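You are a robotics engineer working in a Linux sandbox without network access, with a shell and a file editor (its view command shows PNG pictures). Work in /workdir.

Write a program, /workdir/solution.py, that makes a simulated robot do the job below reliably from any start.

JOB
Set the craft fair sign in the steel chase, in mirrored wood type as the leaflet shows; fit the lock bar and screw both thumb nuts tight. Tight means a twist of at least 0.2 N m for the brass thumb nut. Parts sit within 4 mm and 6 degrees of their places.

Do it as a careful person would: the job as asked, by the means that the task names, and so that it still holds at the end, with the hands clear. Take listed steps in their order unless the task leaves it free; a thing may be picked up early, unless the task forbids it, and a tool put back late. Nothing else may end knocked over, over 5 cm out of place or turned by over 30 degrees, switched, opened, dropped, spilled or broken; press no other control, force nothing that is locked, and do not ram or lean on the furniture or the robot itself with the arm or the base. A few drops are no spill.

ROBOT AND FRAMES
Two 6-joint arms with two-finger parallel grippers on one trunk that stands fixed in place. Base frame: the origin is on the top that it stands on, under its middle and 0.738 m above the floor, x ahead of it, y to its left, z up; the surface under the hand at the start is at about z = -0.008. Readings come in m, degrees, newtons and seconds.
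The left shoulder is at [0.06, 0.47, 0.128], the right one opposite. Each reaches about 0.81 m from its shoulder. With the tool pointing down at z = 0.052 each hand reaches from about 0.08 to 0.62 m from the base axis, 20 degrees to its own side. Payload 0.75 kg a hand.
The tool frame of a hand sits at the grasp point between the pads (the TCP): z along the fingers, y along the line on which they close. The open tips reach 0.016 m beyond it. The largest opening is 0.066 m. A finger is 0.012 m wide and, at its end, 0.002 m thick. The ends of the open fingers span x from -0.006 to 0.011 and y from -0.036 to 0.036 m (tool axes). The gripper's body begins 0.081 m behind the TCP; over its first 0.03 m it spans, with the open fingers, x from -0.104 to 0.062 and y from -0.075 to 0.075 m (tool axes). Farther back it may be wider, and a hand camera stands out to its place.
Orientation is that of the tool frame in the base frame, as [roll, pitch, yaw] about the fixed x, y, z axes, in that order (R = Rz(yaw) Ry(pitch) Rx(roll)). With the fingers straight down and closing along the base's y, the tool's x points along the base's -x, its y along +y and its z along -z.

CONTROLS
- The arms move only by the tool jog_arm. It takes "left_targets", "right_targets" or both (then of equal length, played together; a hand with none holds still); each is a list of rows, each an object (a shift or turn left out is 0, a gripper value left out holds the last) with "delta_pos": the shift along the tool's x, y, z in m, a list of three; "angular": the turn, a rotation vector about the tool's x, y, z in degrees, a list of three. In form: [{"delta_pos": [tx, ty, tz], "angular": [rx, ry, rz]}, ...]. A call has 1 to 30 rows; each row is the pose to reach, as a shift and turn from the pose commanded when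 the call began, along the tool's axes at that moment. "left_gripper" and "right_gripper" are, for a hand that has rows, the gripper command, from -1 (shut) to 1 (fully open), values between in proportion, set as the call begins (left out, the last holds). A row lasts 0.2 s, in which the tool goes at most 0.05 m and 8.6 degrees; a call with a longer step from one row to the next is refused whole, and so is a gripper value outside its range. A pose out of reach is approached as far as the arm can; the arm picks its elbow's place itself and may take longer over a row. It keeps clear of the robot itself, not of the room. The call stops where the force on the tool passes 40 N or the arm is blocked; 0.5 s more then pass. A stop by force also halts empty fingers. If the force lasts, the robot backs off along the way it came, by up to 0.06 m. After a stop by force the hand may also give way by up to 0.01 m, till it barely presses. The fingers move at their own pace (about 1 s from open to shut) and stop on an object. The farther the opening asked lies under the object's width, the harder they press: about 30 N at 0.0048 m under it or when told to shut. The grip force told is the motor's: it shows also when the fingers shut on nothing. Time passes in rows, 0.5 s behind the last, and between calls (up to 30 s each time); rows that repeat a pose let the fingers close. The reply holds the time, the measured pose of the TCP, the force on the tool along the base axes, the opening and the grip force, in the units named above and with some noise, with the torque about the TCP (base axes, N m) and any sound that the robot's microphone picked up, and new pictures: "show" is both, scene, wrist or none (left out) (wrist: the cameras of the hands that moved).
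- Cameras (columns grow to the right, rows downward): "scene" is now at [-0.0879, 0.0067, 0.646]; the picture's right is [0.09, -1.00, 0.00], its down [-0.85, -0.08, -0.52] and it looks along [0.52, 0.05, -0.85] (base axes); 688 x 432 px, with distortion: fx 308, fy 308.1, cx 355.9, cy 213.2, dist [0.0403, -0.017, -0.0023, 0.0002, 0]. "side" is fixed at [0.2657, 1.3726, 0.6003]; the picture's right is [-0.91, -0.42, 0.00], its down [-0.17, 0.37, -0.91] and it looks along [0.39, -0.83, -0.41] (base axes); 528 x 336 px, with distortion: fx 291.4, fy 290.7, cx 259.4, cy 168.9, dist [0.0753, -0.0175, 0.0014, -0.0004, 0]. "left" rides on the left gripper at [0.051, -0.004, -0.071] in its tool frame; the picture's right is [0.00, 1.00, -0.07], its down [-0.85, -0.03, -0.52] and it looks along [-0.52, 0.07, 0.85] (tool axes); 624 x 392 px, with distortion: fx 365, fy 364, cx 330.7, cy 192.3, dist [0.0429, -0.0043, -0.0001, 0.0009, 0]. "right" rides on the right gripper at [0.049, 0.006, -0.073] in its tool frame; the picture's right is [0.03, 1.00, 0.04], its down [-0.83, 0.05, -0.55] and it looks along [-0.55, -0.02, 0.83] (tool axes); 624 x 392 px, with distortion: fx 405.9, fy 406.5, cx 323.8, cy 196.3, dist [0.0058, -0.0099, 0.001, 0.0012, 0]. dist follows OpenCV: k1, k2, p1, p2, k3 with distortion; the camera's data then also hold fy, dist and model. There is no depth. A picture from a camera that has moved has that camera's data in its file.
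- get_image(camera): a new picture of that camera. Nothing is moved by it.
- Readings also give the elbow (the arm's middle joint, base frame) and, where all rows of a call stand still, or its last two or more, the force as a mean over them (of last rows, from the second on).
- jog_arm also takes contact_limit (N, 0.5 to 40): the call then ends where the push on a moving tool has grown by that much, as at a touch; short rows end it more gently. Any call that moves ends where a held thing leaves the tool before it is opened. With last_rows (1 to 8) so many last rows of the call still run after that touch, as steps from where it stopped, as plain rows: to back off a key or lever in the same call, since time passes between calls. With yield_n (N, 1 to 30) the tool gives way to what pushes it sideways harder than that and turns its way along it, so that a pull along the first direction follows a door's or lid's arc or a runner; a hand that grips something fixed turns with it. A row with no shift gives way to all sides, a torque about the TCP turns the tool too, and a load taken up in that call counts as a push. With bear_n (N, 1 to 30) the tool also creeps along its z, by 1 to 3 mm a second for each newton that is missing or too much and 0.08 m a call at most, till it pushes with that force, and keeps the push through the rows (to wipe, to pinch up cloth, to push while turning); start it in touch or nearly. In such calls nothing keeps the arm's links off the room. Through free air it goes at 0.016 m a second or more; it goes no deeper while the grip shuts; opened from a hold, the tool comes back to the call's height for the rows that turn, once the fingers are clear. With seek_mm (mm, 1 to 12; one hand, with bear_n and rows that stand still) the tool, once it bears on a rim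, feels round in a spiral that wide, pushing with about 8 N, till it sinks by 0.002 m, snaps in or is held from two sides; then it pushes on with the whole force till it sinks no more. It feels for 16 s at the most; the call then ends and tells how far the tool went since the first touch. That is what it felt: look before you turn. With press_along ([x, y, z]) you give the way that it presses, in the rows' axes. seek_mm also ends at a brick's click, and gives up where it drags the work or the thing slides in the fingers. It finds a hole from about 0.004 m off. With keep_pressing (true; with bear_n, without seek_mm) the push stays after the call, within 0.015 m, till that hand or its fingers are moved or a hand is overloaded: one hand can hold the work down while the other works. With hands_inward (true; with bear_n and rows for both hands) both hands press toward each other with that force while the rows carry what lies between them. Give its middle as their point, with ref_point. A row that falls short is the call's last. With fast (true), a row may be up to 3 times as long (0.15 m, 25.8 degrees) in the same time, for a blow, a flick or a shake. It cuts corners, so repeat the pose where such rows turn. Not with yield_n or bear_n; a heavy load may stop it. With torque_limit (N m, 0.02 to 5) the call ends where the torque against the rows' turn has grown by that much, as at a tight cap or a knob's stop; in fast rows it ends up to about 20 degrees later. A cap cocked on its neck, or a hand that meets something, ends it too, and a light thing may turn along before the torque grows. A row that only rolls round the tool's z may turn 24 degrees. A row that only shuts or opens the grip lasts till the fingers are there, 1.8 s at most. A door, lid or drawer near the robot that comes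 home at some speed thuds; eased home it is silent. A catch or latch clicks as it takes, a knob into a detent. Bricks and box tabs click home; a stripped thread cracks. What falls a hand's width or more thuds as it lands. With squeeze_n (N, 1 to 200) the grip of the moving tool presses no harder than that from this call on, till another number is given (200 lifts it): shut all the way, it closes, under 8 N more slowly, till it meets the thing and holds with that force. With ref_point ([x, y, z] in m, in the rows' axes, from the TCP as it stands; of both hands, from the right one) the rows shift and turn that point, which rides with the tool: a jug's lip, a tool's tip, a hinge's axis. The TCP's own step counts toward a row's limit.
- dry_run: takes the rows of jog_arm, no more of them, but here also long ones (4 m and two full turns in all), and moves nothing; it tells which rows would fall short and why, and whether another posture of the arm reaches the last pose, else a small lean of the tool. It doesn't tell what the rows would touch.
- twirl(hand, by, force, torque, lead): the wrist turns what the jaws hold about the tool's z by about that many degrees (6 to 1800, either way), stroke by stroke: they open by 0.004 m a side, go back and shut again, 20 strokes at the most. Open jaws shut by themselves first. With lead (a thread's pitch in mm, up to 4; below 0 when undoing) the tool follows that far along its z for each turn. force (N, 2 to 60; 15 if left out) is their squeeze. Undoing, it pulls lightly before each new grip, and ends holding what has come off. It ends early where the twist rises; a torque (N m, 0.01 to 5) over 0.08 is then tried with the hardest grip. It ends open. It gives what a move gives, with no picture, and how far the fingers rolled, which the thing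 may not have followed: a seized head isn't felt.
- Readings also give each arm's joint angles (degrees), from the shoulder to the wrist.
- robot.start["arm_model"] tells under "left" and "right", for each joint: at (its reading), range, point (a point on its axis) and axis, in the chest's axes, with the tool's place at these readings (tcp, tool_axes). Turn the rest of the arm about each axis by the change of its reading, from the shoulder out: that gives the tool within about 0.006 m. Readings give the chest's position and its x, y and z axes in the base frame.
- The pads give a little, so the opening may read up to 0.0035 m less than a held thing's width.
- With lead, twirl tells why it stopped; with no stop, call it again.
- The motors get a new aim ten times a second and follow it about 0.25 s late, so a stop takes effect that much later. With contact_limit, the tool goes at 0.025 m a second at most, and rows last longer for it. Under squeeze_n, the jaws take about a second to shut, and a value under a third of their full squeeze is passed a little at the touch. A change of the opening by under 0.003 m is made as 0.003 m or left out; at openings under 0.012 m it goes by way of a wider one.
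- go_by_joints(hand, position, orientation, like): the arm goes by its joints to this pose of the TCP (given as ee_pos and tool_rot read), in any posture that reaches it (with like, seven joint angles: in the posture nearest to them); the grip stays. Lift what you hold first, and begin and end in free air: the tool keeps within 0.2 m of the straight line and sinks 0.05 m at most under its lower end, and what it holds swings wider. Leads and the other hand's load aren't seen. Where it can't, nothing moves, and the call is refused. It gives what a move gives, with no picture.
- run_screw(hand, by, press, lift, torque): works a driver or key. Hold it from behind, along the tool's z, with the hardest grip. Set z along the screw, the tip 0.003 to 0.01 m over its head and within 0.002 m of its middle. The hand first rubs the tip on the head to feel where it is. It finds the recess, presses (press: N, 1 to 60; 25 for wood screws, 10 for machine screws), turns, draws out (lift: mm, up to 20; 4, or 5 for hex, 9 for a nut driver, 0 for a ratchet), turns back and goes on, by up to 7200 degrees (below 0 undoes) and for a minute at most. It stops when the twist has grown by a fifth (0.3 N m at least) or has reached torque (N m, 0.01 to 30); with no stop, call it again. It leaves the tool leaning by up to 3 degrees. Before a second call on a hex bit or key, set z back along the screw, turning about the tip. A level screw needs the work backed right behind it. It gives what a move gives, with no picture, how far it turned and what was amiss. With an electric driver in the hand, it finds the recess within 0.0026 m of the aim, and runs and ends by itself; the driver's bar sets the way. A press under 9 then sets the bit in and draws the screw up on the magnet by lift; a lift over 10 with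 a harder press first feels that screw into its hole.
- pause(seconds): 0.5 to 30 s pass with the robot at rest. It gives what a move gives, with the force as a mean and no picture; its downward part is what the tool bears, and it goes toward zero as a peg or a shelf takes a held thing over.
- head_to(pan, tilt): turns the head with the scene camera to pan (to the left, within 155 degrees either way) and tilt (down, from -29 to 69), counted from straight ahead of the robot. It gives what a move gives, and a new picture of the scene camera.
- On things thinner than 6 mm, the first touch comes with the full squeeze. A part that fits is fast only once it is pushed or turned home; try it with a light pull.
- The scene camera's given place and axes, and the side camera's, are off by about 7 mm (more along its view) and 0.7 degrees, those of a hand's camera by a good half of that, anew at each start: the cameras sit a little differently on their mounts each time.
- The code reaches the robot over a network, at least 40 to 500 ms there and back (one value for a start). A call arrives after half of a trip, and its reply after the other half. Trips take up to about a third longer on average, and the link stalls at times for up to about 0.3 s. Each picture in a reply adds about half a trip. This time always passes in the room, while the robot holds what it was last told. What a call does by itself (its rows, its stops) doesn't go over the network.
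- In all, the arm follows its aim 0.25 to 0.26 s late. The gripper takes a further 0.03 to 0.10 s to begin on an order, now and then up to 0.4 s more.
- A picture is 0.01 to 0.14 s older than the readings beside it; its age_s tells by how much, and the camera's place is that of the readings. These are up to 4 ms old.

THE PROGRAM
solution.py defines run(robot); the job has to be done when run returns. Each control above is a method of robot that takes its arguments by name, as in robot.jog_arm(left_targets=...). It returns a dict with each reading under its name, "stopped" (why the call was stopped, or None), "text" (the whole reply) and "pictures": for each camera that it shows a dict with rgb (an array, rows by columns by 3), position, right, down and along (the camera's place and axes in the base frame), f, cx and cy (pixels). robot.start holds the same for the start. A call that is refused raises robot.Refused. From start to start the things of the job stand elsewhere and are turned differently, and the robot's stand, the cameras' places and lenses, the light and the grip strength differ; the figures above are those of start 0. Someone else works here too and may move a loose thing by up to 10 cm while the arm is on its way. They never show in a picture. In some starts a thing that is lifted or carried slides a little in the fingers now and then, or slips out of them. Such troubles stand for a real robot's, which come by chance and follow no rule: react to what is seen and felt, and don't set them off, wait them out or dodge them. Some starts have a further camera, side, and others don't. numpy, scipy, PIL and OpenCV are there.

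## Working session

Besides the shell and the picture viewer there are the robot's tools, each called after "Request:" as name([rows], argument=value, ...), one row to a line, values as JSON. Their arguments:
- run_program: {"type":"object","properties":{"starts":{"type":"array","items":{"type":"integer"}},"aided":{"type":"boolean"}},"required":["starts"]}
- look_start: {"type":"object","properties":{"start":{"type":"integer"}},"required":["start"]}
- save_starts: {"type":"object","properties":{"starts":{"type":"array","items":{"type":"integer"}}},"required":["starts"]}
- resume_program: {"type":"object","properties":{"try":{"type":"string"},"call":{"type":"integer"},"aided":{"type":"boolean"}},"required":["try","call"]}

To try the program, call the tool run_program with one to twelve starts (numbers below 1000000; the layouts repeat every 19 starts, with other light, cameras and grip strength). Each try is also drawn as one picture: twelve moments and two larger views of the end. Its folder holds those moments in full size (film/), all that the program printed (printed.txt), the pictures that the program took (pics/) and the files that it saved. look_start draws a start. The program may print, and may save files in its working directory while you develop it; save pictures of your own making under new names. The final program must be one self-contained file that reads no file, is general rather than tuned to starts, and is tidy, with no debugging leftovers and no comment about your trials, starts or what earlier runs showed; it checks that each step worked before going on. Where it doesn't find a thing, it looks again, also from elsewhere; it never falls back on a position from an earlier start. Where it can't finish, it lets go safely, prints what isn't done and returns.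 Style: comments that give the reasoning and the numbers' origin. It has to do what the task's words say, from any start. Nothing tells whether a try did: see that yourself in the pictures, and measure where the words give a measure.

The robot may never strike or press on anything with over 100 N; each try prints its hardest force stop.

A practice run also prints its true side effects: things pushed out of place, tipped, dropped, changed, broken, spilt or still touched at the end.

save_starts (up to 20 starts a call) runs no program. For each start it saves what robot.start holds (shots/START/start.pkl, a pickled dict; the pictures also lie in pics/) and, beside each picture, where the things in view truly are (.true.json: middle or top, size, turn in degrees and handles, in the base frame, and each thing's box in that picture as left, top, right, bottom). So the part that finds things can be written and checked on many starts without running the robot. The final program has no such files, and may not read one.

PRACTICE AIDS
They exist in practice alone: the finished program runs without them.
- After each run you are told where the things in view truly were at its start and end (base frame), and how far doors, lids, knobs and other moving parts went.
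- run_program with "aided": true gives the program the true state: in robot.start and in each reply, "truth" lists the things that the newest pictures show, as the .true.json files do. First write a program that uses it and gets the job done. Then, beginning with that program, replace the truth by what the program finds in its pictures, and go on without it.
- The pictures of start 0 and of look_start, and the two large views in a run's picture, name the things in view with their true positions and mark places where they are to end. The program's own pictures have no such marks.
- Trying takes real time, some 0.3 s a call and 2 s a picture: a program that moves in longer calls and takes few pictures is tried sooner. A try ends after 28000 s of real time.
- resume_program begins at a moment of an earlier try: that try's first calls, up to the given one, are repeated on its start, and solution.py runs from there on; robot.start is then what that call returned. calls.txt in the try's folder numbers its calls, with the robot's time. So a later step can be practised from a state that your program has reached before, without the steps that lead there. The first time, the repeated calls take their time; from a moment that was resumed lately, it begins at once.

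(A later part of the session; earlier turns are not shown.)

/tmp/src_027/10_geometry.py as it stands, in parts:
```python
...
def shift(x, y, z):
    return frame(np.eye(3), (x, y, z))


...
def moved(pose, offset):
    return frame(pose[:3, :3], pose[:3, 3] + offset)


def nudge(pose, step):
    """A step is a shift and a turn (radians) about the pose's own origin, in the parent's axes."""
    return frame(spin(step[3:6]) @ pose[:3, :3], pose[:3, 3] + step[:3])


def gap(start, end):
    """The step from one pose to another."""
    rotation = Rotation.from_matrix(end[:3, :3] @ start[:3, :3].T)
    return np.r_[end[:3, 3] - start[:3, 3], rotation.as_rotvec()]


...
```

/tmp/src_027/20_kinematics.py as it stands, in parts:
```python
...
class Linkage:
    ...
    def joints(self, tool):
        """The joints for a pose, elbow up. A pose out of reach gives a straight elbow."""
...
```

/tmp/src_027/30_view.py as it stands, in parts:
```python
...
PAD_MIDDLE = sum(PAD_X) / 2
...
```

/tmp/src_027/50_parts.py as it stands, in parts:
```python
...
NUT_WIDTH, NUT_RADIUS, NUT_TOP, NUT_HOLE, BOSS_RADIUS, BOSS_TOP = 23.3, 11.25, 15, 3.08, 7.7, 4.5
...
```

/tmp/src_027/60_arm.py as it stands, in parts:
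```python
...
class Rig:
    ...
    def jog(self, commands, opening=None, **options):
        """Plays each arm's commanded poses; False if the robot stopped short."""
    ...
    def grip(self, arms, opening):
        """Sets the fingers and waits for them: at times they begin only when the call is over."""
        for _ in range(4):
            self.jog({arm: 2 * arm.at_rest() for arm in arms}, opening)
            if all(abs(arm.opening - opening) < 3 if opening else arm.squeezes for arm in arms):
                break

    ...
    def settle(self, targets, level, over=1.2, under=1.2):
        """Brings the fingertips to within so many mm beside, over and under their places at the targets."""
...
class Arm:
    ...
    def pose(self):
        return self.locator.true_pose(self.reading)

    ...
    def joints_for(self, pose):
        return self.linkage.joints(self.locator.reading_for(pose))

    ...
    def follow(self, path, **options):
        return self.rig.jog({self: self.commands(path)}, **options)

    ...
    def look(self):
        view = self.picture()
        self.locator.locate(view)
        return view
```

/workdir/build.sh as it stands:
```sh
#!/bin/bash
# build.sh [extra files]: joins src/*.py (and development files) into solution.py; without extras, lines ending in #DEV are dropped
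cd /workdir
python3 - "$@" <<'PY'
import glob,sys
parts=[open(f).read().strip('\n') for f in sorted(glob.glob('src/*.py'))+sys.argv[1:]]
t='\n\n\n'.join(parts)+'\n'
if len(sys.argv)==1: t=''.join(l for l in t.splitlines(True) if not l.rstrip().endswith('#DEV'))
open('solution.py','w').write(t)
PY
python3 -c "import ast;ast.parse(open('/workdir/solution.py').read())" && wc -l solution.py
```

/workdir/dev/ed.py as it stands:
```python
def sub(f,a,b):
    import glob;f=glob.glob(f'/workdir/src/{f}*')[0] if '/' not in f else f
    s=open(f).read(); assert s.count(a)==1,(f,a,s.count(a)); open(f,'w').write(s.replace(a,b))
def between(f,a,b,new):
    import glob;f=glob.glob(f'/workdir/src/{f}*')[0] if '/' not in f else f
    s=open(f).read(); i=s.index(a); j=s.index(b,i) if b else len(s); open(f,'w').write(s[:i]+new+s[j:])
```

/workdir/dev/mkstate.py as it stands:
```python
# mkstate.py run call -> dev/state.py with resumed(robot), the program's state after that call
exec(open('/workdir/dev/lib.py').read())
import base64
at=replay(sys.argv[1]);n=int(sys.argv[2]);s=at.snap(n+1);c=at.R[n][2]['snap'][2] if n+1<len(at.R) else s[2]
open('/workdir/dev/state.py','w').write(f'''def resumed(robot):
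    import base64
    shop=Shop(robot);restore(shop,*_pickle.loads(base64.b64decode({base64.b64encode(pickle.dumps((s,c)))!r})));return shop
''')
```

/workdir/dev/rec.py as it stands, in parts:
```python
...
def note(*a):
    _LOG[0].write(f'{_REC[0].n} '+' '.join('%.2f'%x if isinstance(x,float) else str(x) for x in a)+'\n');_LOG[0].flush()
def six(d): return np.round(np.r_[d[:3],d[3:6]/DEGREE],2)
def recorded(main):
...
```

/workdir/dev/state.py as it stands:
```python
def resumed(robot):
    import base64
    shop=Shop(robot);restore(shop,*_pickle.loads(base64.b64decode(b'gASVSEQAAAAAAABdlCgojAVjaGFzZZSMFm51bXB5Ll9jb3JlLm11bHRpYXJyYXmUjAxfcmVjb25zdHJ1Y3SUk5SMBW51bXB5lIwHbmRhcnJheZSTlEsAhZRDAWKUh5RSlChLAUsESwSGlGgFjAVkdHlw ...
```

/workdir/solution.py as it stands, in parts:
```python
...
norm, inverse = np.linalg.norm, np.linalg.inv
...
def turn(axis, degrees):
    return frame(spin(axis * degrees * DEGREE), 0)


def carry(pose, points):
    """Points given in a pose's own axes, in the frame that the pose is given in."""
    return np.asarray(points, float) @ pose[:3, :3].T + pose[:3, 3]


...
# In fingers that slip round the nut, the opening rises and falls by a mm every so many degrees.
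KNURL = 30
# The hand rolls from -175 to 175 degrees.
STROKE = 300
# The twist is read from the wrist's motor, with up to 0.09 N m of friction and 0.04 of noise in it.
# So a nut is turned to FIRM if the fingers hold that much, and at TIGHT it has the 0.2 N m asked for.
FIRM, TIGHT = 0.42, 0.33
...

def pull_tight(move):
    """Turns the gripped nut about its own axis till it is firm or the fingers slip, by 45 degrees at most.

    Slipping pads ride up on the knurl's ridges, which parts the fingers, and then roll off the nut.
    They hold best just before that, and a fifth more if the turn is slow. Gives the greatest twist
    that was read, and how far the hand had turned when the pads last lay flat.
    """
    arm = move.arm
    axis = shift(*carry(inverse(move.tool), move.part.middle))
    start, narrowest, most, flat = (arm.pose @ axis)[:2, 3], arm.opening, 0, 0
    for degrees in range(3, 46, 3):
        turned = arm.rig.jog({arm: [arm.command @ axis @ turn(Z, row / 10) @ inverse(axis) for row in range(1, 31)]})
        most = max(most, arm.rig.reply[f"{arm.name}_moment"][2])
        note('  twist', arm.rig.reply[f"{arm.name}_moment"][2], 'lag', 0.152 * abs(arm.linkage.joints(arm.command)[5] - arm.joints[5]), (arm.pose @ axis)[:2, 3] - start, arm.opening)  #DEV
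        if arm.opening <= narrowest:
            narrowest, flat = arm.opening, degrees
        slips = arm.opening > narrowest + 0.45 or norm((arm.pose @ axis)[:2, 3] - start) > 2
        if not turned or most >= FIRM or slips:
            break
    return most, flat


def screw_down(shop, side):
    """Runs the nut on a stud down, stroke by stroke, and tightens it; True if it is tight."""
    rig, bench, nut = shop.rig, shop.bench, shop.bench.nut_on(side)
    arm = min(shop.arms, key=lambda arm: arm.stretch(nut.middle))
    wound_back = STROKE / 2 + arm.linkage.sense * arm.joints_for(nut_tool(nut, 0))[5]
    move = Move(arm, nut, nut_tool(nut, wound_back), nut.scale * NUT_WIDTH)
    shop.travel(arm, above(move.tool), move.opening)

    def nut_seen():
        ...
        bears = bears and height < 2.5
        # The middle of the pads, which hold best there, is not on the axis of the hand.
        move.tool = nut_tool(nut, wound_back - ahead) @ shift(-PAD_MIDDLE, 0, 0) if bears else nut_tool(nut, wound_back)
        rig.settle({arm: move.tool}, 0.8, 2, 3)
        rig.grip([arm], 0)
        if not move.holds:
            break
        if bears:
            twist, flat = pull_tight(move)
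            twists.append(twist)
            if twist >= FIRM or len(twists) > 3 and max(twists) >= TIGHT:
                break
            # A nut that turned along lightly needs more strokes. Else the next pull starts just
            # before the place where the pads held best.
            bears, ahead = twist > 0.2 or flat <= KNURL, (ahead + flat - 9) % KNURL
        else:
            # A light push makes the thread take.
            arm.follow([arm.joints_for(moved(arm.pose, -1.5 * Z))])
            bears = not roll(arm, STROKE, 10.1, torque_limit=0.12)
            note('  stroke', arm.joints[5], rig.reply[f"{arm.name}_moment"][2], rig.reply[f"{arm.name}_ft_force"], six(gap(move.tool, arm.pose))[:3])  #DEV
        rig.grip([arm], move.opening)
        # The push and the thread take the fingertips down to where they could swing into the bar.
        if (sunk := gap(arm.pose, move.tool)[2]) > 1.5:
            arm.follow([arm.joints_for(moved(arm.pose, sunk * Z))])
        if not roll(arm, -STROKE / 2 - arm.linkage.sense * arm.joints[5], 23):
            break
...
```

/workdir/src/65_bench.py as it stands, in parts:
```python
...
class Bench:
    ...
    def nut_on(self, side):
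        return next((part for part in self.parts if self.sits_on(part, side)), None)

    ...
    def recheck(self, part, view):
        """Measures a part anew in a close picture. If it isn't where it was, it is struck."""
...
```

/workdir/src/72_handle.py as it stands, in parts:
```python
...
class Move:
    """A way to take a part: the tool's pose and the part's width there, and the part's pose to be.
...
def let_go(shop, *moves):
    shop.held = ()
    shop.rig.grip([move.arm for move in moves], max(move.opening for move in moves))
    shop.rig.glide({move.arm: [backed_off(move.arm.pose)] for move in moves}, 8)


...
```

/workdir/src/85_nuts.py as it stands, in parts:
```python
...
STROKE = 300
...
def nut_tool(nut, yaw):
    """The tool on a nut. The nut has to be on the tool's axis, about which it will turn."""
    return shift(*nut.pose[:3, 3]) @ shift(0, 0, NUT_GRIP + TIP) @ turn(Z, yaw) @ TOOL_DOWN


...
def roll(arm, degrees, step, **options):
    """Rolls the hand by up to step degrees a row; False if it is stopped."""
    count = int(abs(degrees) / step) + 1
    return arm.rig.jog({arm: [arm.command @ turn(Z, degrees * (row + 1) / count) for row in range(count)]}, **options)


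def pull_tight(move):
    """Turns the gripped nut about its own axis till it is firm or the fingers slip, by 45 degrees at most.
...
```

View /workdir/runs/032_start111/film.png

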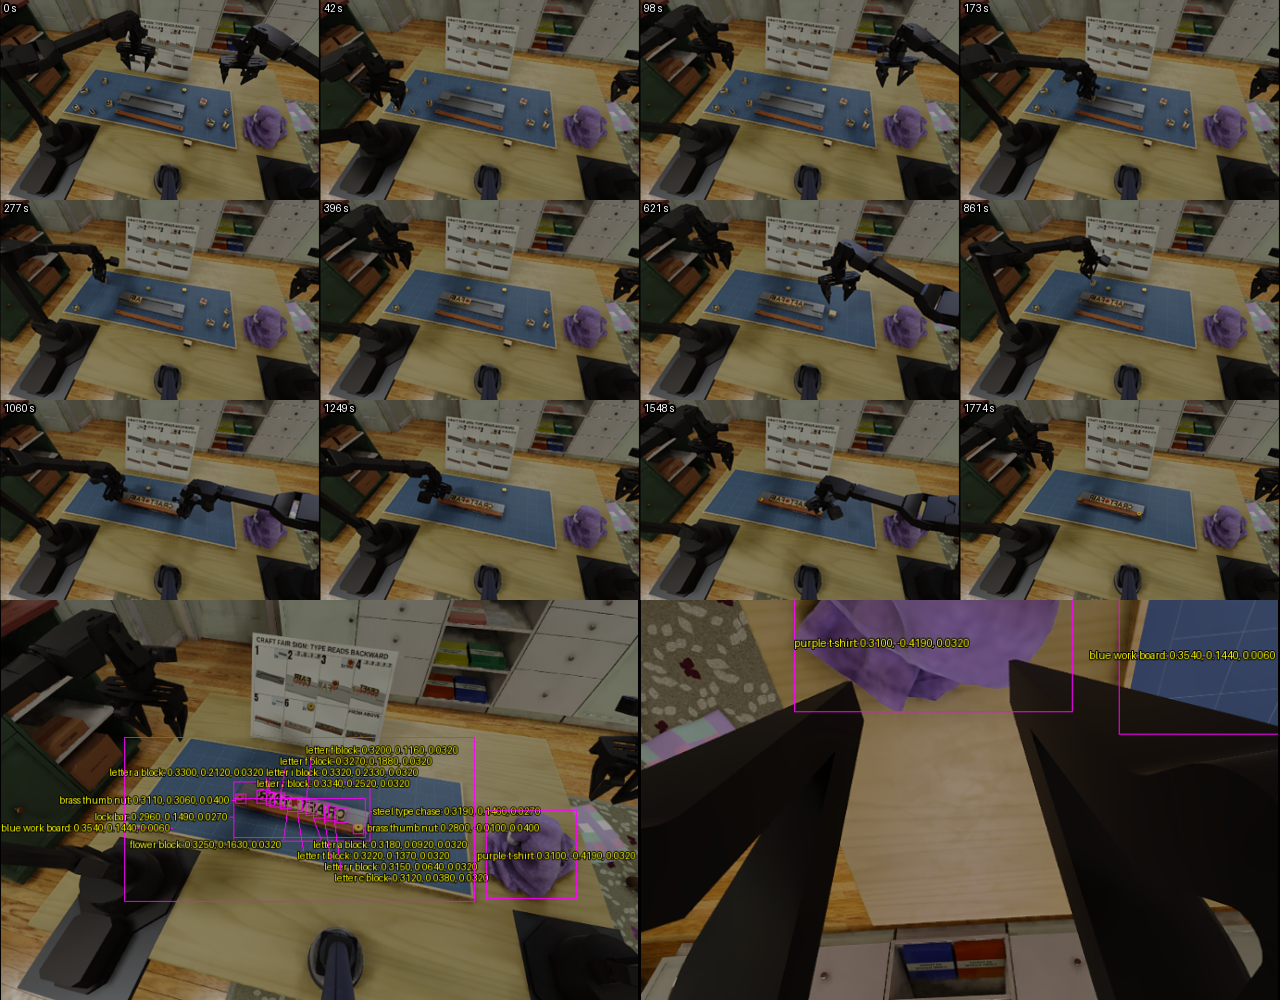

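```bash
cd /workdir && python3 dev/mkstate.py 032_start111 574 && cat > dev/x.py <<'EOF'
def main(robot):
    global FIRM
    FIRM=.6
    shop=resumed(robot);rig,bench=shop.rig,shop.bench
    def yaws(): return [(t['yaw'],t.get('middle')) for t in rig.reply.get('truth',[]) if 'nut' in t['name']]
    nut=bench.nut_on(-1);arm=shop.arms[1];ahead=12
    wb=STROKE/2+arm.linkage.sense*arm.joints_for(nut_tool(nut,0))[5]
    move=Move(arm,nut,nut_tool(nut,wb),nut.scale*NUT_WIDTH)
    for lean in (.5,.5,.3,.7,0,.5):
        move.tool=nut_tool(nut,wb-ahead)@shift(-PAD_MIDDLE,0,0)
        rig.settle({arm:move.tool},.8,2,3);rig.grip([arm],0);p0=arm.pose
        rig.jog({arm:[nudge(arm.command,lean*gap(arm.command,arm.reading))]})
        twist,flat=pull_tight(move);ahead=(ahead+flat-9)%30
        note('did',lean,six(gap(p0,arm.pose)),rig.reply['right_ft_force'])
        rig.grip([arm],move.opening)
        if (sunk := gap(arm.pose, move.tool)[2]) > 1.5: arm.follow([arm.joints_for(moved(arm.pose, sunk * Z))])
        roll(arm, -STROKE / 2 - arm.linkage.sense * arm.joints[5], 23)
        v=arm.look();b=nut.pose.copy();ok=bench.recheck(nut,v);note('seen',ok,six(gap(b,nut.pose))[:3],yaws())
        if not ok: break
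    let_go(shop,move)
run=recorded(main)
EOF
./build.sh dev/rec.py dev/state.py dev/x.py
```

```text
2666 solution.py
```

Request:
resume_program(try="032_start111", call=574, aided=true)

```text
start 111: the program ran to its end; ended at 2094 s after 112 calls; force stops 0; side effects: none; picture: runs/033_start111/film.png
truly, at the start (base frame, m): steel type chase middle [0.322, 0.145, 0.027], turned -95.0 degrees; letter r block middle [0.285, 0.362, 0.023], turned 115.0 degrees; letter i block middle [0.22, 0.422, 0.023], turned -34.0 degrees; letter a block middle [0.272, -0.164, 0.023], turned 159.0 degrees; letter f block middle [0.435, 0.456, 0.023], turned 110.0 degrees; flower block middle [0.39, -0.131, 0.023], turned 72.0 degrees; letter t block middle [0.273, -0.238, 0.023], turned -118.0 degrees; letter f block middle [0.35, -0.248, 0.023], turned -121.0 degrees; letter a block middle [0.34, 0.531, 0.023], turned 38.0 degrees; letter r block middle [0.154, -0.065, 0.013], turned -133.0 degrees; letter c block middle [0.227, 0.512, 0.023], turned 147.0 degrees; lock bar middle [0.231, 0.136, 0.017], turned 85.0 degrees; brass thumb nut middle [0.427, 0.184, 0.019], turned 76.0 degrees; brass thumb nut middle [0.456, -0.023, 0.019], turned -151.0 degrees; blue work board middle [0.353, 0.144, 0.006], turned -92.0 degrees; purple t-shirt middle [0.31, -0.419, 0.032], its own corners (two of the hem, then the upper outer ends) [[0.222, -0.425, 0.001], [0.297, -0.413, 0.001], [0.353, -0.519, 0.001], [0.253, -0.342, 0.001]], the middle of its top edge [0.397, -0.447, 0.002], 21% lying open
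truly, at the end (base frame, m): steel type chase middle [0.322, 0.144, 0.027], turned -95.0 degrees; letter r block middle [0.335, 0.25, 0.032], turned -95.0 degrees; letter i block middle [0.333, 0.231, 0.032], turned 85.0 degrees; letter a block middle [0.321, 0.09, 0.032], turned -95.0 degrees; letter f block middle [0.329, 0.187, 0.032], turned -95.0 degrees; flower block middle [0.327, 0.161, 0.032], turned 85.0 degrees; letter t block middle [0.325, 0.135, 0.032], turned -95.0 degrees; letter f block middle [0.323, 0.114, 0.032], turned -95.0 degrees; letter a block middle [0.331, 0.211, 0.032], turned -95.0 degrees; letter r block middle [0.319, 0.062, 0.032], turned -95.0 degrees; letter c block middle [0.316, 0.036, 0.032], turned -95.0 degrees; lock bar middle [0.298, 0.147, 0.027], turned 85.0 degrees; brass thumb nut middle [0.311, 0.305, 0.04], turned 53.0 degrees; brass thumb nut middle [0.284, -0.012, 0.04], turned -23.0 degrees; blue work board middle [0.353, 0.143, 0.006], turned -92.0 degrees; purple t-shirt middle [0.31, -0.419, 0.032], its own corners (two of the hem, then the upper outer ends) [[0.222, -0.425, 0.001], [0.297, -0.413, 0.001], [0.353, -0.519, 0.001], [0.253, -0.342, 0.001]], the middle of its top edge [0.397, -0.447, 0.002], 21% lying open
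```

```bash
cd /workdir && cut -c1-200 runs/033_start111/notes.txt
```

```text
7   twist 0.14 lag 0.51 [ 0.02 -0.12] 21.50
8   twist 0.20 lag 0.56 [-0.2  -0.17] 21.50
9   twist 0.31 lag 0.57 [-0.21 -0.1 ] 21.50
10   twist 0.38 lag 0.63 [-0.26 -0.14] 21.80
11   twist 0.35 lag 0.64 [-0.22 -0.09] 21.80
12   twist 0.40 lag 0.64 [-0.71  0.24] 21.80
13   twist 0.37 lag 0.67 [-0.74  0.18] 21.80
14   twist 0.39 lag 0.69 [-0.76  0.15] 21.80
15   twist 0.45 lag 0.71 [-1.07  0.26] 21.80
16   twist 0.41 lag 0.63 [-0.92  0.09] 21.80
17   twist 0.40 lag 0.66 [-1.03  0.05] 22.20
17 did 0.50 [ -1.42   1.28  -0.14  -0.03  -0.3  -28.53] [0.2, 1.2, -0.1]
20 seen True [-0.14  0.15  0.54] [(53.0, None), (4.0, None)]
27   twist 0.28 lag 0.52 [ 0.03 -0.09] 22.60
28   twist 0.26 lag 0.56 [ 0.09 -0.02] 22.60
29   twist 0.26 lag 0.54 [ 0.09 -0.58] 22.60
30   twist 0.22 lag 0.50 [-0.28 -0.65] 22.60
31   twist 0.20 lag 0.45 [-0.32 -0.73] 22.60
32   twist 0.15 lag 0.40 [-0.92 -0.73] 22.20
33   twist 0.08 lag 0.36 [-1.51 -0.62] 21.80
34   twist 0.10 lag 0.39 [-1.81 -0.71] 21.80
35   twist 0.24 lag 0.51 [-1.83 -1.13] 21.50
35 did 0.50 [ -2.21  -0.05   0.63   0.     0.22 -23.83] [-3.9, -7.7, -2.2]
38 seen True [-0.07 -0.04 -0.02] [(53.0, None), (1.0, None)]
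46   twist 0.28 lag 0.54 [0.02 0.05] 21.50
47   twist 0.38 lag 0.66 [-0.03  0.03] 21.80
48   twist 0.41 lag 0.67 [-0.15 -0.09] 21.80
49   twist 0.41 lag 0.73 [-0.21 -0.12] 21.80
50   twist 0.44 lag 0.73 [-0.43 -0.17] 21.80
51   twist 0.45 lag 0.75 [-0.6  -0.22] 21.80
52   twist 0.45 lag 0.73 [-0.72 -0.28] 21.80
53   twist 0.43 lag 0.70 [-0.68 -0.35] 22.20
53 did 0.30 [ -1.16   0.41   0.14   0.21   0.1  -19.71] [0.7, 1.0, -0.2]
56 seen True [0.01 0.02 0.13] [(53.0, None), (-10.0, None)]
61   twist 0.29 lag 0.55 [-0.07  0.01] 22.60
62   twist 0.39 lag 0.64 [-0.14 -0.12] 22.60
63   twist 0.33 lag 0.64 [-0.24 -0.18] 22.60
64   twist 0.28 lag 0.55 [-0.44 -0.25] 22.60
65   twist 0.17 lag 0.54 [-0.72 -0.31] 22.60
66   twist 0.18 lag 0.44 [-0.73 -0.5 ] 22.20
67   twist 0.11 lag 0.41 [-1.26 -0.47] 21.80
68   twist 0.08 lag 0.36 [-1.76 -0.47] 21.80
69   twist 0.14 lag 0.43 [-2.04 -0.42] 21.80
69 did 0.70 [ -2.16   0.67  -0.02   0.19  -0.07 -24.12] [-1.1, -2.4, -0.3]
72 seen True [-0.01 -0.04  0.05] [(53.0, None), (-12.0, None)]
80   twist 0.16 lag 0.42 [-0.04  0.03] 21.80
81   twist 0.30 lag 0.55 [ 0.07 -0.01] 21.50
82   twist 0.37 lag 0.63 [-0.29 -0.07] 21.80
83   twist 0.44 lag 0.69 [-0.35 -0.12] 21.80
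84   twist 0.47 lag 0.70 [-0.58 -0.18] 21.80
85   twist 0.41 lag 0.68 [-1.05 -0.25] 21.80
86   twist 0.39 lag 0.67 [-1.31 -0.35] 21.80
87   twist 0.39 lag 0.67 [-1.7  -0.33] 22.20
87 did 0 [ -2.08   0.56   0.21  -0.    -0.02 -19.82] [-1.6, -3.9, -2.1]
90 seen True [-0.   -0.01  0.42] [(53.0, None), (-19.0, None)]
98   twist 0.13 lag 0.45 [ 0.02 -0.02] 22.20
99   twist 0.15 lag 0.40 [-0.11 -0.2 ] 21.80
100   twist 0.09 lag 0.38 [-0.14 -0.28] 21.80
101   twist 0.17 lag 0.54 [-0.24 -0.38] 21.50
102   twist 0.29 lag 0.60 [-0.53 -0.44] 21.50
103   twist 0.41 lag 0.69 [-0.81 -0.6 ] 21.80
104   twist 0.44 lag 0.72 [-0.98 -0.67] 21.80
105   twist 0.42 lag 0.67 [-1.36 -0.37] 21.80
106   twist 0.40 lag 0.69 [-1.72 -0.43] 21.80
107   twist 0.38 lag 0.68 [-1.77 -0.92] 22.20
107 did 0.50 [ -2.23   0.24   0.21   0.01   0.57 -25.46] [-2.3, -5.9, -3.3]
110 seen True [ 0.03 -0.01  0.36] [(53.0, None), (-23.0, None)]
112 end: sim 2093.30 real 804.52 cpu 2.65
```

```bash
cd /workdir && python3 - <<'EOF'
exec(open('dev/ed.py').read())
between('85','def pull_tight(move):','def screw_down(shop, side):','''def pull_tight(move):
    """Turns the gripped nut about its own axis till it is firm or the fingers slip, by PULL at most.

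    Slipping pads ride up on the knurl's ridges, which parts the fingers, and then roll off the nut.
    They hold best just before that, and a fifth more if the turn is slow. Gives the greatest twist
    that was read and the degrees turned.
    """
    arm = move.arm
    # Half of the arm's sag bears on the nut with some 6 N, so that the chase doesn't turn along.
    arm.rig.jog({arm: [nudge(arm.command, gap(arm.command, arm.reading) / 2)]})
    axis = shift(*carry(inverse(move.tool), move.part.middle))
    start, narrowest, most = (arm.pose @ axis)[:2, 3], arm.opening, 0
    for degrees in range(3, PULL + 1, 3):
        turned = arm.rig.jog({arm: [arm.command @ axis @ turn(Z, row / 10) @ inverse(axis) for row in range(1, 31)]})
        most, narrowest = max(most, arm.rig.reply[f"{arm.name}_moment"][2]), min(narrowest, arm.opening)
        note('  twist', arm.rig.reply[f"{arm.name}_moment"][2], 'lag', 0.152 * abs(arm.linkage.joints(arm.command)[5] - arm.joints[5]), (arm.pose @ axis)[:2, 3] - start, arm.opening)  #DEV
        slips = arm.opening > narrowest + 0.45 or norm((arm.pose @ axis)[:2, 3] - start) > 2
        if not turned or most >= FIRM or slips:
            break
    return most, degrees


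''')
between('85','            twist, flat = pull_tight(move)','        else:\n            # A light push','''            twist, degrees = pull_tight(move)
            twists.append(twist)
            # Even a weak grip draws the nut some 4 degrees tighter with each pull.
            if twist >= FIRM or len(twists) > 3 and max(twists) >= TIGHT:
                break
            # A nut that turned along lightly needs more strokes. Else the next pull starts half a
            # ridge before the place where the pads slipped.
            bears, ahead = twist > 0.2 or degrees < PULL, (ahead + degrees - RIDGE / 2) % RIDGE
''')
sub('85','''KNURL = 30
# The hand rolls from -175 to 175 degrees.
STROKE = 300
''','''RIDGE = 30
# Degrees of a stroke that runs the nut down (the hand rolls from -175 to 175) and of a tightening pull.
STROKE, PULL = 300, 45
''')
EOF
./build.sh && grep -n "note(\|DEV\|truth\|open(\|pickle" solution.py; awk 'length>120{c++} END{print c" lines >120"}' solution.py; awk 'length>130{print FILENAME":"FNR": "length}' solution.py; python3 -m pyflakes solution.py 2>&1 | head
```

```text
2555 solution.py
1533:    def note(self, part):
1545:                self.note(replace(found, packed=False))
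1564:                self.note(part)
1589:            self.note(part)
2348:                bench.note(bar_seat(bench))
2457:            bench.note(before)
23 lines >120
solution.py:2115: 133
solution.py:2264: 131
python3.13: No module named pyflakes
```

```bash
cd /workdir && cat src/30_view.py src/40_locate.py
```

```text
# ------------------------------------------------------------------------------------------------
# Pictures, and fitting outlines to them
# ------------------------------------------------------------------------------------------------

# A finger in the tool frame, from its outline in the hand's pictures: the end of its pad runs
# between these two x at z = TIP, and its edges lead back from there in these directions.
TIP = 16
PAD_X = (-2.03, 7.62)
PAD_MIDDLE = sum(PAD_X) / 2
TIP_THICKNESS = 2.62
INNER_EDGE = np.array([-0.362, 0.101, -1])
OUTER_EDGE = np.array([0.2, 0.437, -1])


def finger_corners(opening, side):
    """The corners of one finger's outline as its camera sees it, from the outer edge to the inner."""
    outer = np.array([PAD_X[1], opening / 2 + TIP_THICKNESS, TIP])
    inner = np.array([PAD_X[0], opening / 2, TIP])
    corners = [outer + 30 * OUTER_EDGE, outer, outer - TIP_THICKNESS * Y, inner, inner + 40 * INNER_EDGE]
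    return np.array(corners) * (1, side, 1)


def pick(image, pixels):
    """The image's values at an array of pixels (rows x columns x 2)."""
    pixels = pixels.astype(np.float32)
    return cv2.remap(image, pixels[..., 0], pixels[..., 1], cv2.INTER_LINEAR)


def disc(size):
    return cv2.getStructuringElement(cv2.MORPH_ELLIPSE, (size, size))


class View:
    """A picture of a hand's camera, freed of distortion, with the readings that came with it."""

    def __init__(self, picture, reading, opening):
        self.reading, self.opening = reading, opening
        self.focal = np.array([picture["f"], picture.get("fy", picture["f"])])
        self.centre = np.array([picture["cx"], picture["cy"]])
        lens = np.vstack([np.c_[np.diag(self.focal), self.centre], Z])
        distortion = np.array(picture.get("dist", np.zeros(5)), float)
        raw = np.asarray(picture["rgb"], np.float32)
        self.rgb = cv2.undistort(raw, lens, distortion)
        inside = cv2.undistort(np.ones_like(raw[..., 0]), lens, distortion) > 0.99
        self.free = cv2.erode(inside.astype(np.uint8), disc(7), borderValue=0)
        axes = Rotation.from_matrix(np.c_[picture["right"], picture["down"], picture["along"]]).as_matrix()
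        # In the tool frame at first, and in the board's once the picture has been located.
        self.camera = inverse(reading) @ frame(axes, 1000 * np.array(picture["position"]))

    @property
    def eye(self):
        return self.camera[:3, 3]

    def tint(self):
        """The logarithms of green and of blue over red, which light and shade leave alone."""
        logarithm = np.log(cv2.GaussianBlur(self.rgb, (0, 0), 1.5) + 4)
        return logarithm[..., 1:] - logarithm[..., :1]

    def showing(self, rgb):
        """The same view with another image."""
        view = copy.copy(self)
        view.rgb = rgb.astype(np.float32)
        return view

    def project(self, points):
        local = (points - self.eye) @ self.camera[:3, :3]
        return local[..., :2] / np.maximum(local[..., 2:], 1) * self.focal + self.centre

    def rays(self, pixels):
        flat = (np.asarray(pixels) - self.centre) / self.focal
        return flat @ self.camera[:3, :2].T + self.camera[:3, 2]

    def hit(self, pixels, height):
        """Where the pixels' rays meet a level plane."""
        rays = self.rays(pixels)
        return self.eye + rays * (height - self.eye[2]) / np.minimum(rays[..., 2:], -1e-3)

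    def at(self, image, points):
        return pick(image, self.project(np.atleast_2d(points))[:, None])[:, 0]

    def shows(self, points):
        return self.at(self.free, points) > 0

    def mask_fingers(self):
        """Takes the fingers out of the free part of the picture; the camera is in the tool frame."""
        for side in (1, -1):
            corners = self.project(finger_corners(self.opening, side))
            corners[0] += 900 * unit(corners[0] - corners[1])
            corners[-1] += 900 * unit(corners[-1] - corners[-2])
            cv2.fillPoly(self.free, [corners.round().astype(np.int32)], 0)
            cv2.polylines(self.free, [corners.round().astype(np.int32)], True, 0, 9)

    def profiles(self, points, tangents, offsets):
        """The picture across an outline: its pixels, their normals (to its right) and the colours."""
        pixels = self.project(points)
        along = unit(self.project(points + 0.1 * tangents) - pixels)
        normals = along[:, ::-1] * (-1, 1)
        across = pixels[:, None] + offsets[:, None] * normals[:, None]
        return pixels, normals, np.mean([pick(self.rgb, across + k * along[:, None]) for k in (-1.5, 0, 1.5)], axis=0)

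    def edges(self, points, tangents, rising, reach):
        """The best edge within so many pixels of each point: its pixel, normal and weight (0 to 1).

        Where rising is set, the picture has to get brighter toward the right of the outline.
        """
        offsets = np.arange(-reach - 2, reach + 2.01, 0.5)
        pixels, normals, colours = self.profiles(points, tangents, offsets)
        change = 2 * gaussian_filter1d(colours, 1.6, axis=1, order=1, mode="nearest")
        steep = np.where(rising[:, None], change.sum(axis=2) / np.sqrt(3), norm(change, axis=2))
        merit = steep * np.exp(-0.5 * (offsets / reach) ** 2) * (abs(offsets) <= reach)
        merit *= pick(self.free, pixels[:, None] + offsets[:, None] * normals[:, None])
        offset, height = best_peaks(offsets, steep, merit)
        # At middle grey, grain makes steps of up to 1.5 levels a pixel, and from 6 on an edge counts
        # in full. In the shade less will do.
        height = height * 130 / (30 + np.clip(colours.mean(axis=(1, 2)), 0, 100))
        return pixels + offset[:, None] * normals, normals, np.clip((height - 1.5) / 4.5, 0, 1)

    def pulls(self, points, pixels, normals):
        """How many pixels points lie off their edges, and the pixels that a shift of 1 mm makes up."""
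        local = (points - self.eye) @ self.camera[:3, :3]
        scaled = normals * self.focal
        slope = np.c_[scaled, -(scaled * local[:, :2]).sum(axis=1) / local[:, 2]] / local[:, 2:]
        return ((pixels - self.project(points)) * normals).sum(axis=1), slope @ self.camera[:3, :3].T


def best_peaks(offsets, curves, merit):
    """The place and height of each curve's peak of greatest merit; the height is 0 if it has none."""
    left, middle, right = curves[:, :-2], curves[:, 1:-1], curves[:, 2:]
    merit = merit[:, 1:-1] * ((middle >= left) & (middle >= right))
    best = np.arange(len(curves)), merit.argmax(axis=1)
    between = (left - right)[best] / np.minimum((left - 2 * middle + right)[best], -1e-6) / 2
    place = offsets[best[1] + 1] + np.clip(between, -0.5, 0.5) * (offsets[1] - offsets[0])
    return place, middle[best] * (merit[best] > 0)


def robust_step(errors, slopes, weights, softness, stiffness, drift):
    """A least-squares step that gives little say to errors beyond softness (Cauchy weights).

    Stiffness holds the unknowns to their first guess, from which they have drifted so far. Returns
    the step and the information in the errors. Neighbouring points share their errors, so each
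    counts as if it were three times as rough as it is.
    """
    step = np.zeros(len(drift))
    for _ in range(5):
        say = weights / (softness**2 + (errors - slopes @ step) ** 2) / 9
        information = (slopes.T * say) @ slopes
        step = np.linalg.solve(information + stiffness, (slopes.T * say) @ errors - stiffness @ drift)
    return step, information


def camera_mount(views):
    """The camera's true pose in the tool frame, from the outline of the open fingers, if it fits.

    The given pose is off by some 4 mm and a third of a degree. The views have to show different
    things behind the fingers: in their upper quartile only the fingers stay dark and colourless.
    The first steps go by colour alone, as a lit facet of a finger makes an edge in the brightness.
    """
    stack = views[0].showing(np.percentile([view.rgb for view in views], 75, axis=0))
    colour = np.percentile([np.ptp(cv2.blur(view.rgb, (3, 3)), axis=2) for view in views], 75, axis=0)
    coloured = np.dstack(3 * [200 * np.clip(colour / np.median(colour), 0.25, 0.6)])
    given = stack.camera
    lines = []
    for side in (1, -1):
        corners = finger_corners(stack.opening, side)
        lines += [corners[k:k + 2][::side] for k in (0, 2, 3)]
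    points, tangents = sample_lines(lines, 1.4)
    stiffness = np.diag(np.repeat([4, 0.3 * DEGREE], 3) ** -2.0)
    for reach in (60, 40, 30, 20, 12, 8, 5, 3, 2, 2):
        view = stack.showing(coloured) if reach > 3 else stack
        pixels, normals, weights = view.edges(points, tangents, np.ones(len(points), bool), reach)
        errors, slopes = view.pulls(points, pixels, normals)
        slopes = -np.c_[slopes, np.cross(points - view.eye, slopes)]
        step, _ = robust_step(errors, slopes, weights, reach / 8, stiffness, gap(given, view.camera))
        stack.camera = nudge(stack.camera, step)
    note('mount', six(gap(given, stack.camera)), np.mean(weights * (abs(errors) < 1)) / np.mean(stack.shows(points)), np.median(abs(errors[weights > .5])))  #DEV
    return stack.camera if np.sum(weights * (abs(errors) < 1)) > 0.85 * np.sum(stack.shows(points)) else None
# ------------------------------------------------------------------------------------------------
# Where a hand truly is
# ------------------------------------------------------------------------------------------------

# The work board: half its size, half the size of its blue face, and the pitch of the grid, which
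# has a crossing in the middle. The table lies one board's thickness lower.
BOARD = np.array([170, 430])
BLUE_FACE = np.array([164, 424])
PITCH = 50
TABLE = -12
# Blue over red (see View.tint) is over 0.35 on the board and under 0.15 on steel.
BLUE = 0.25


def blue_mask(view):
    return ((view.tint[..., 1] > BLUE) & (view.tint[..., 0] > 0) & (view.rgb[..., 2] > 25)) * view.free


def grid_pixels(view):
    """Pixels in the middle of thin bright lines on blue, and the lines' directions."""
    blue = cv2.erode(blue_mask(view), disc(11)) > 0
    if not blue.any():
        return np.zeros((2, 0, 2))
    light = np.log(cv2.GaussianBlur(view.rgb @ np.float32([0.4, 0.45, 0.15]), (0, 0), 1.5) + 3)
    dx, dy = (cv2.Sobel(light, -1, *order, scale=1 / 8) for order in ((1, 0), (0, 1)))
    dxx, dxy, dyy = (cv2.Sobel(light, -1, *order, scale=1 / 4) for order in ((2, 0), (1, 1), (0, 2)))
    across = np.arctan2(cv2.GaussianBlur(-2 * dxy, (0, 0), 1), cv2.GaussianBlur(dyy - dxx, (0, 0), 1)) / 2
    nx, ny = np.cos(across), np.sin(across)
    bend = dxx * nx * nx + 2 * dxy * nx * ny + dyy * ny * ny
    crest = -(dx * nx + dy * ny) / np.minimum(bend, -1e-9)
    ridge = blue & (bend < -3.5 * np.median(abs(bend[blue]))) & (abs(crest) < 0.6)
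    _, labels, sizes, _ = cv2.connectedComponentsWithStats(ridge.astype(np.uint8))
    ridge &= (sizes[:, 2:4].max(axis=1) >= 12)[labels]
    normals = np.c_[nx[ridge], ny[ridge]]
    return np.argwhere(ridge)[:, ::-1] + crest[ridge, None] * normals, normals[:, ::-1] * (-1, 1)


class Locator:
    """Turns an arm's readings into true poses: a Kalman filter that each picture corrects.

    Its state is the board's place (x, y, z, turn), each joint's offset, each joint's give under
    load, a fixed step in the tool frame, and a local step for what these leave over, which fades
    as the hand moves on.
    """

    PLACE, OFFSETS, GIVE, FIXED, LOCAL = slice(0, 4), slice(4, 10), slice(10, 16), slice(16, 22), slice(22, 28)
    SPREAD = np.r_[60, 60, 8, 5 * DEGREE, [2.2] * 6, 0.01, 0.12, 0.25, 0.6, 0.6, 0.01,
                   np.repeat([1, 0.3 * DEGREE, 0.9, 0.25 * DEGREE], 3)]

    def __init__(self, linkage):
        self.linkage = linkage
        self.state = np.zeros(len(self.SPREAD))
        # Till it has been seen, the board is taken to lie in the middle of what the arms reach.
        self.state[:2] = 370, 100
        self.covariance = None
        self.mount, self.calibrated = None, False
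        self.last_reading = np.eye(4)

    @property
    def base(self):
        """The pose of the robot's base frame."""
        return self._base(self.state)

    def _base(self, state):
        return inverse(frame(spin(Z * state[self.PLACE][3]), state[self.PLACE][:3]))

    def _kept(self, reading):
        distance, degrees = apart(self.last_reading, reading)
        return 0.98 * np.exp(-distance / 200 - degrees / 90)

    def true_pose(self, reading, state=None):
        state = self.state if state is None else state
        joints = self.linkage.joints(reading)
        actual = joints + state[self.OFFSETS] + state[self.GIVE] * self.linkage.loads(joints)
        # Out of reach the ideal arm falls short of the reading; that remainder is kept.
        remainder = inverse(self.linkage.tool(joints)) @ reading
        tool = self._base(state) @ self.linkage.tool(actual) @ nudge(remainder, state[self.FIXED])
        return nudge(tool, self._kept(reading) * state[self.LOCAL])

    def reading_for(self, pose):
        reading = inverse(self.base) @ pose
        for _ in range(3):
            reading = reading @ inverse(self.true_pose(reading)) @ pose
        return reading

    def _slopes(self, reading):
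        pose = self.true_pose(reading)
        steps = [gap(pose, self.true_pose(reading, self.state + change)) for change in np.diag(self.SPREAD / 100)]
        return np.transpose(steps) * 100 / self.SPREAD

    def _forget(self, views):
        """The joints are off by degrees, but so that the fingertips are off by millimetres only."""
        slopes = np.vstack([self._slopes(view.reading)[:3] for view in views])
        slopes[:, self.PLACE] = 0
        self.covariance = np.linalg.inv(np.diag(self.SPREAD**-2.0) + slopes.T @ slopes / (7**2 * len(views)))

    def calibrate(self, views):
        """Locates views taken with open fingers; True if that worked.

        The first time, the camera's mount and the board have to be found in them.
        """
        if not self.calibrated:
            if len(views) < 3 or (mount := camera_mount(views)) is None:
                return False
            self.mount = mount
            for view in views:
                view.camera = self.mount
                view.mask_fingers()
            views = sorted(views, key=lambda view: -blue_mask(view).sum(dtype=int))
            self._forget(views)
            located = [view for view in views if self.locate(view)]
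            if len(located) < 2:
                return False
            # So far the origin is just some crossing of the grid. The edges of the blue face tell which.
            self.state[:3] = carry(inverse(self.base), self._middle(located))
            self._forget(views)
            self.calibrated = True
        for view in 2 * views:
            self.locate(view)
        return True

    @staticmethod
    def _middle(views):
        places, votes = [], []
        for view in views:
            rows, columns = 6 * np.argwhere(view.free[::6, ::6]).T
            places.append(view.hit(np.c_[columns, rows], 0)[:, :2])
            # Parts hide some of the board, so what isn't blue counts for less.
            votes.append(np.where(blue_mask(view)[rows, columns], 1, -0.5))
        places, votes = np.vstack(places), np.concatenate(votes)
        crossings = lattice((-300, -600, 0), (300, 600, 0), PITCH)
        return max(crossings, key=lambda middle: votes[(abs(places - middle[:2]) < BLUE_FACE).all(axis=1)].sum())

    def locate(self, view):
        """Gives the view its camera's true pose and learns from it; False if it shows no grid."""
        kept = self._kept(view.reading)
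        self.last_reading = view.reading
        self.state[self.LOCAL] *= kept
        self.covariance[self.LOCAL] *= kept
        self.covariance[:, self.LOCAL] *= kept
        self.covariance[self.LOCAL, self.LOCAL] += (1 - kept**2) * np.diag(self.SPREAD[self.LOCAL] ** 2)

        view.camera = self.mount
        view.mask_fingers()
        expected, slopes = self.true_pose(view.reading), self._slopes(view.reading)
        doubt = slopes @ self.covariance @ slopes.T
        found = self._match_grid(view, expected, doubt)
        if found:
            tool, information = found
            gain = self.covariance @ slopes.T
            for _ in range(3):
                self.state += gain @ np.linalg.solve(doubt, gap(self.true_pose(view.reading), tool))
            self.covariance -= gain @ information @ np.linalg.solve(np.eye(6) + doubt @ information, gain.T)
            self.covariance = (self.covariance + self.covariance.T) / 2
        view.camera = self.true_pose(view.reading) @ self.mount
        return bool(found)

    def _match_grid(self, view, expected, doubt):
        """The tool's pose that puts the lines in the picture on the grid, and how sure it is."""
        pixels, along = grid_pixels(view)
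        if len(pixels) < 60:
            return None
        view.camera = expected @ self.mount
        across = abs(view.hit(pixels + along, 0) - view.hit(pixels, 0))[:, :2].argmin(axis=1)
        stiffness = np.linalg.inv(doubt)

        def refine(tool, hold, softnesses):
            for softness in softnesses:
                view.camera = tool @ self.mount
                points = view.hit(pixels, 0)
                points += np.eye(3)[across] * (PITCH * np.round(points / PITCH) - points)
                normals = unit(view.project(points + np.eye(3)[1 - across]) - view.project(points))[:, ::-1] * (-1, 1)
                errors, slopes = view.pulls(points, pixels, normals)
                slopes = -np.c_[slopes, np.cross(points - tool[:3, 3], slopes)]
                step, information = robust_step(errors, slopes, 1, softness, hold, gap(expected, tool))
                tool = nudge(tool, step)
            return tool, information, np.mean(abs(errors) < 1.2)

        tool = nudge(expected, self._coarse_step(view, expected, doubt, pixels, across))
        tool = refine(tool, np.linalg.inv(4 * doubt + np.diag([900, 900, 0, 0, 0, 0])), (6, 3, 1))[0]
        cells = [moved(tool, cell) for cell in lattice((-PITCH, -PITCH, 0), (PITCH, PITCH, 0), PITCH)]

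        def surprise(pose):
            return gap(expected, pose) @ stiffness @ gap(expected, pose)

        tool, information, share = refine(min(cells, key=surprise), stiffness, (0.7, 0.5))
        return (tool, information) if share > 0.6 and surprise(tool) < 100 else None

    @staticmethod
    def _coarse_step(view, expected, doubt, pixels, across):
        """Tries many tilts and heights and keeps that at which the lines repeat best at the pitch."""
        steps = np.random.default_rng(0).multivariate_normal(np.zeros(6), 1.5 * doubt, 800)
        steps[:, :2] = 0
        rotations = Rotation.from_rotvec(steps[:, 3:]).as_matrix()
        some = slice(None, None, 1 + len(pixels) // 250)
        eyes = (rotations @ (view.eye - expected[:3, 3]) + expected[:3, 3] + steps[:, :3])[..., None]
        rays = rotations @ view.rays(pixels[some]).T
        places = (eyes - rays * eyes[:, 2:] / rays[:, 2:])[:, :2]
        beats = (np.exp(2j * np.pi * places / PITCH) * np.eye(2)[across[some]].T).sum(axis=2)
        best = abs(beats).sum(axis=1).argmax()
        return np.r_[-np.angle(beats[best]) * PITCH / (2 * np.pi), steps[best, 2:]]
```

```bash
cd /workdir && sed -n 1,140p src/50_parts.py
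```

```text
# ------------------------------------------------------------------------------------------------
# The parts
# ------------------------------------------------------------------------------------------------

# The line as the leaflet shows it, from left to right with the rail at the top. Type reads
# backward, so it prints CRAFT * FAIR. The leaflet's steps (FAIR, flower, CRAFT) run the same way.
LINE = "RIAF*TFARC"

# All sizes below are measured in close pictures. A set is larger or smaller by some percent as a
# whole; that scale is measured on the chase.
BLOCK_LENGTH, BLOCK_WOOD, BLOCK_TOP = 34, 19.5, 22
BLOCK_WIDTHS = {"R": 26.5, "I": 13.15, "A": 28.3, "F": 20.85, "*": 31.2, "T": 22.7, "C": 24.6}
# In the chase's frame x points to the rail and y to the start of the line.
CHASE_HALF = (39.65, 181.3)
PLATE_TOP, RAIL_TOP, RAIL_FACE, END_BLOCK_FACE, SLOT_END = 8.7, 18.3, 21.4, -10.9, 122.85
STUD_X, STUD_Y, STUD_TOP, STUD_RADIUS = -24.35, 162.5, 31.15, 3
BAR_HALF, BAR_TOP, BAR_HOLE = (10.42, 179.45), 11.3, 3.3
# The nut's width is over the ridges of its knurl; its radius is that of the mean outline. It stands
# on a plain boss.
NUT_WIDTH, NUT_RADIUS, NUT_TOP, NUT_HOLE, BOSS_RADIUS, BOSS_TOP = 23.3, 11.25, 15, 3.08, 7.7, 4.5


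def arc(middle, radii, first, last):
    return [(middle + radii[0] * np.cos(a), radii[1] * np.sin(a)) for a in np.radians(np.linspace(first, last, 17))]


def petals():
    petal = ((-30, 8.4), (-19, 11.1), (-12, 12.7), (-5, 13.7), (5, 13.7), (12, 12.7), (19, 11.1))
    return [(-r * np.sin((a + k) * DEGREE), r * np.cos((a + k) * DEGREE)) for k in range(0, 360, 60) for a, r in petal]


# The raised, mirrored signs, y toward the letter's top: rims run anticlockwise, holes clockwise.
GLYPHS = {
    "R": [[(11.2, 14.5), (-2, 14.5), (-5.2, 14), (-7.9, 12.3), (-9.7, 9.4), (-10.1, 5.2), (-9.5, 2.2), (-7.9, -0.3),
           (-4.8, -2.7), (-11.1, -14.5), (-5.6, -14.5), (0.1, -3.4), (6.3, -3.4), (6.3, -14.5), (11.2, -14.5)],
          [(-4, 9), (-1.4, 10), (6.3, 10), (6.3, 1.2), (-2, 1.2), (-4.4, 2.8), (-5.1, 6.1)]],
    "I": [[(3.65, 14.5), (-3.65, 14.5), (-3.65, -14.5), (3.65, -14.5)]],
    "A": [[(3, 14.5), (-3, 14.5), (-12.1, -14.5), (-7.1, -14.5), (-4.9, -7), (4.9, -7), (7.1, -14.5), (12.1, -14.5)],
          [(0, 9.7), (3.7, -2.5), (-3.7, -2.5)]],
    "F": [[(8.3, 14.5), (-8.3, 14.5), (-8.3, 10), (3.8, 10), (3.8, 0.8), (-7.9, 0.8), (-7.9, -3.7), (3.8, -3.7),
           (3.8, -14.5), (8.3, -14.5)]],
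    "*": [petals()],
    "T": [[(9.3, 14.5), (-9.3, 14.5), (-9.3, 10), (-2.3, 10), (-2.3, -14.5), (2.3, -14.5), (2.3, 10), (9.3, 10)]],
    "C": [arc(-0.65, (11.1, 14.8), -152.6, 152.6) + arc(-0.65, (6.7, 10.3), 150, -150)],
}


def box_lines(low, high, eye):
    """The edges of a box that belong to a face turned to the eye."""
    bounds = np.array([low, high], float)
    facing = np.array([eye < bounds[0], eye > bounds[1]])
    lines = []
    for along, one, other in ((0, 1, 2), (1, 2, 0), (2, 0, 1)):
        for i, j in itertools.product((0, 1), repeat=2):
            if facing[i, one] or facing[j, other]:
                line = bounds.copy()
                line[:, one], line[:, other] = bounds[i, one], bounds[j, other]
                lines.append(line)
    return lines


def join_outlines(plain, dark=()):
    """Points, tangents, and whether it is dark to their left, of both kinds of sampled outlines."""
    points, tangents = (np.vstack(column) for column in zip(*plain, *dark))
    return points, tangents, np.arange(len(points)) >= sum(len(piece[0]) for piece in plain)


class Block:
    """Like the other shapes, it has its origin in the middle of its underside.

    Grips are the lines along which the fingers may close, each with the width there. Let go at a
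    lean of up to rights_itself degrees, a part falls flat: that is well short of its tipping point.
    """

    def __init__(self, sign):
        self.sign, self.width = sign, BLOCK_WIDTHS[sign]
        self.name = "flower" if sign == "*" else f"letter {sign}"
        self.ways = (0, 180) if sign in "I*" else (0,)
        self.high = np.array([self.width / 2, BLOCK_LENGTH / 2, BLOCK_WOOD])
        self.low = self.high * (-1, -1, 0)
        self.boxes = [(self.low, self.high + (BLOCK_TOP - BLOCK_WOOD) * Z)]
        self.grips = (Y, BLOCK_LENGTH), (X, self.width)
        self.rights_itself = np.arctan2(self.width, BLOCK_TOP) / DEGREE - 10
        loops = [np.c_[loop, np.zeros(len(loop))] for loop in GLYPHS[sign]]
        self.rim, self.tangents = sample_lines([(loop[k - 1], loop[k]) for loop in loops for k in range(len(loop))], 1.2)
        self.print = np.zeros((400, 400), np.uint8)
        cv2.fillPoly(self.print, [(10 * loop[:, :2] + 200).round().astype(np.int32) for loop in loops], 1)

    def inked(self, points):
        cells = np.clip(10 * points[..., :2] + 200.5, 0, 399).astype(int)
        return self.print[cells[..., 1], cells[..., 0]]

    def outline(self, eye):
        # The sign's walls are dark too: where one faces the eye, the wood begins at its foot.
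        wall = (np.cross(self.tangents, Z) * (eye - self.rim)).sum(axis=1) > 0
        sign = self.rim + np.outer(np.where(wall, BLOCK_WOOD, BLOCK_TOP), Z), self.tangents
        legible = unit(eye - BLOCK_TOP * Z)[2] > 0.35
        return join_outlines([sample_lines(box_lines(self.low, self.high, eye), 2.5)], [sign] * int(legible))


class Chase:
    name = "chase"
    boxes = [np.array(box) for box in (
        ((-CHASE_HALF[0], -CHASE_HALF[1], 0), (*CHASE_HALF, PLATE_TOP)),
        ((RAIL_FACE, -CHASE_HALF[1], 0), (*CHASE_HALF, RAIL_TOP)),
        ((END_BLOCK_FACE, SLOT_END, 0), (*CHASE_HALF, RAIL_TOP)),
        ((END_BLOCK_FACE, -CHASE_HALF[1], 0), (CHASE_HALF[0], -SLOT_END, RAIL_TOP)),
        *(((STUD_X - STUD_RADIUS, y - STUD_RADIUS, 0), (STUD_X + STUD_RADIUS, y + STUD_RADIUS, STUD_TOP))
          for y in (STUD_Y, -STUD_Y)))]

    @staticmethod
    def outline(eye):
        x, y = CHASE_HALF
        top = [(x, 0), (x, y), (END_BLOCK_FACE, y), (END_BLOCK_FACE, SLOT_END), (RAIL_FACE, SLOT_END), (RAIL_FACE, 0)]
        plate = [(-x, 0), (-x, y), (END_BLOCK_FACE, y)]
        half = np.array([((*a, z), (*b, z)) for path, z in ((top, RAIL_TOP), (plate, PLATE_TOP))
                         for a, b in zip(path, path[1:])])
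        return join_outlines([sample_lines([*half, *(half * (1, -1, 1))], 3)])


class Bar:
    """The bar, with its origin so far along it from its middle."""

    name = "lock bar"
    grips = (X, 2 * BAR_HALF[0]), (Z, BAR_TOP)
    rights_itself = 52

    def __init__(self, origin):
        self.low = np.array([-BAR_HALF[0], -BAR_HALF[1] - origin, 0])
        self.high = np.array([BAR_HALF[0], BAR_HALF[1] - origin, BAR_TOP])
        self.boxes = [(self.low, self.high)]
        self.holes = STUD_Y - origin, -STUD_Y - origin

    def outline(self, eye):
        mouths = [np.array([0, y, BAR_TOP * (eye[2] > 0)]) for y in self.holes]
        holes = [sample_circle(mouth, BAR_HOLE, 24) for mouth in mouths if abs(unit(eye - mouth)[2]) > 0.4]
        return join_outlines([sample_lines(box_lines(self.low, self.high, eye), 3)], holes)


class Nut:
```

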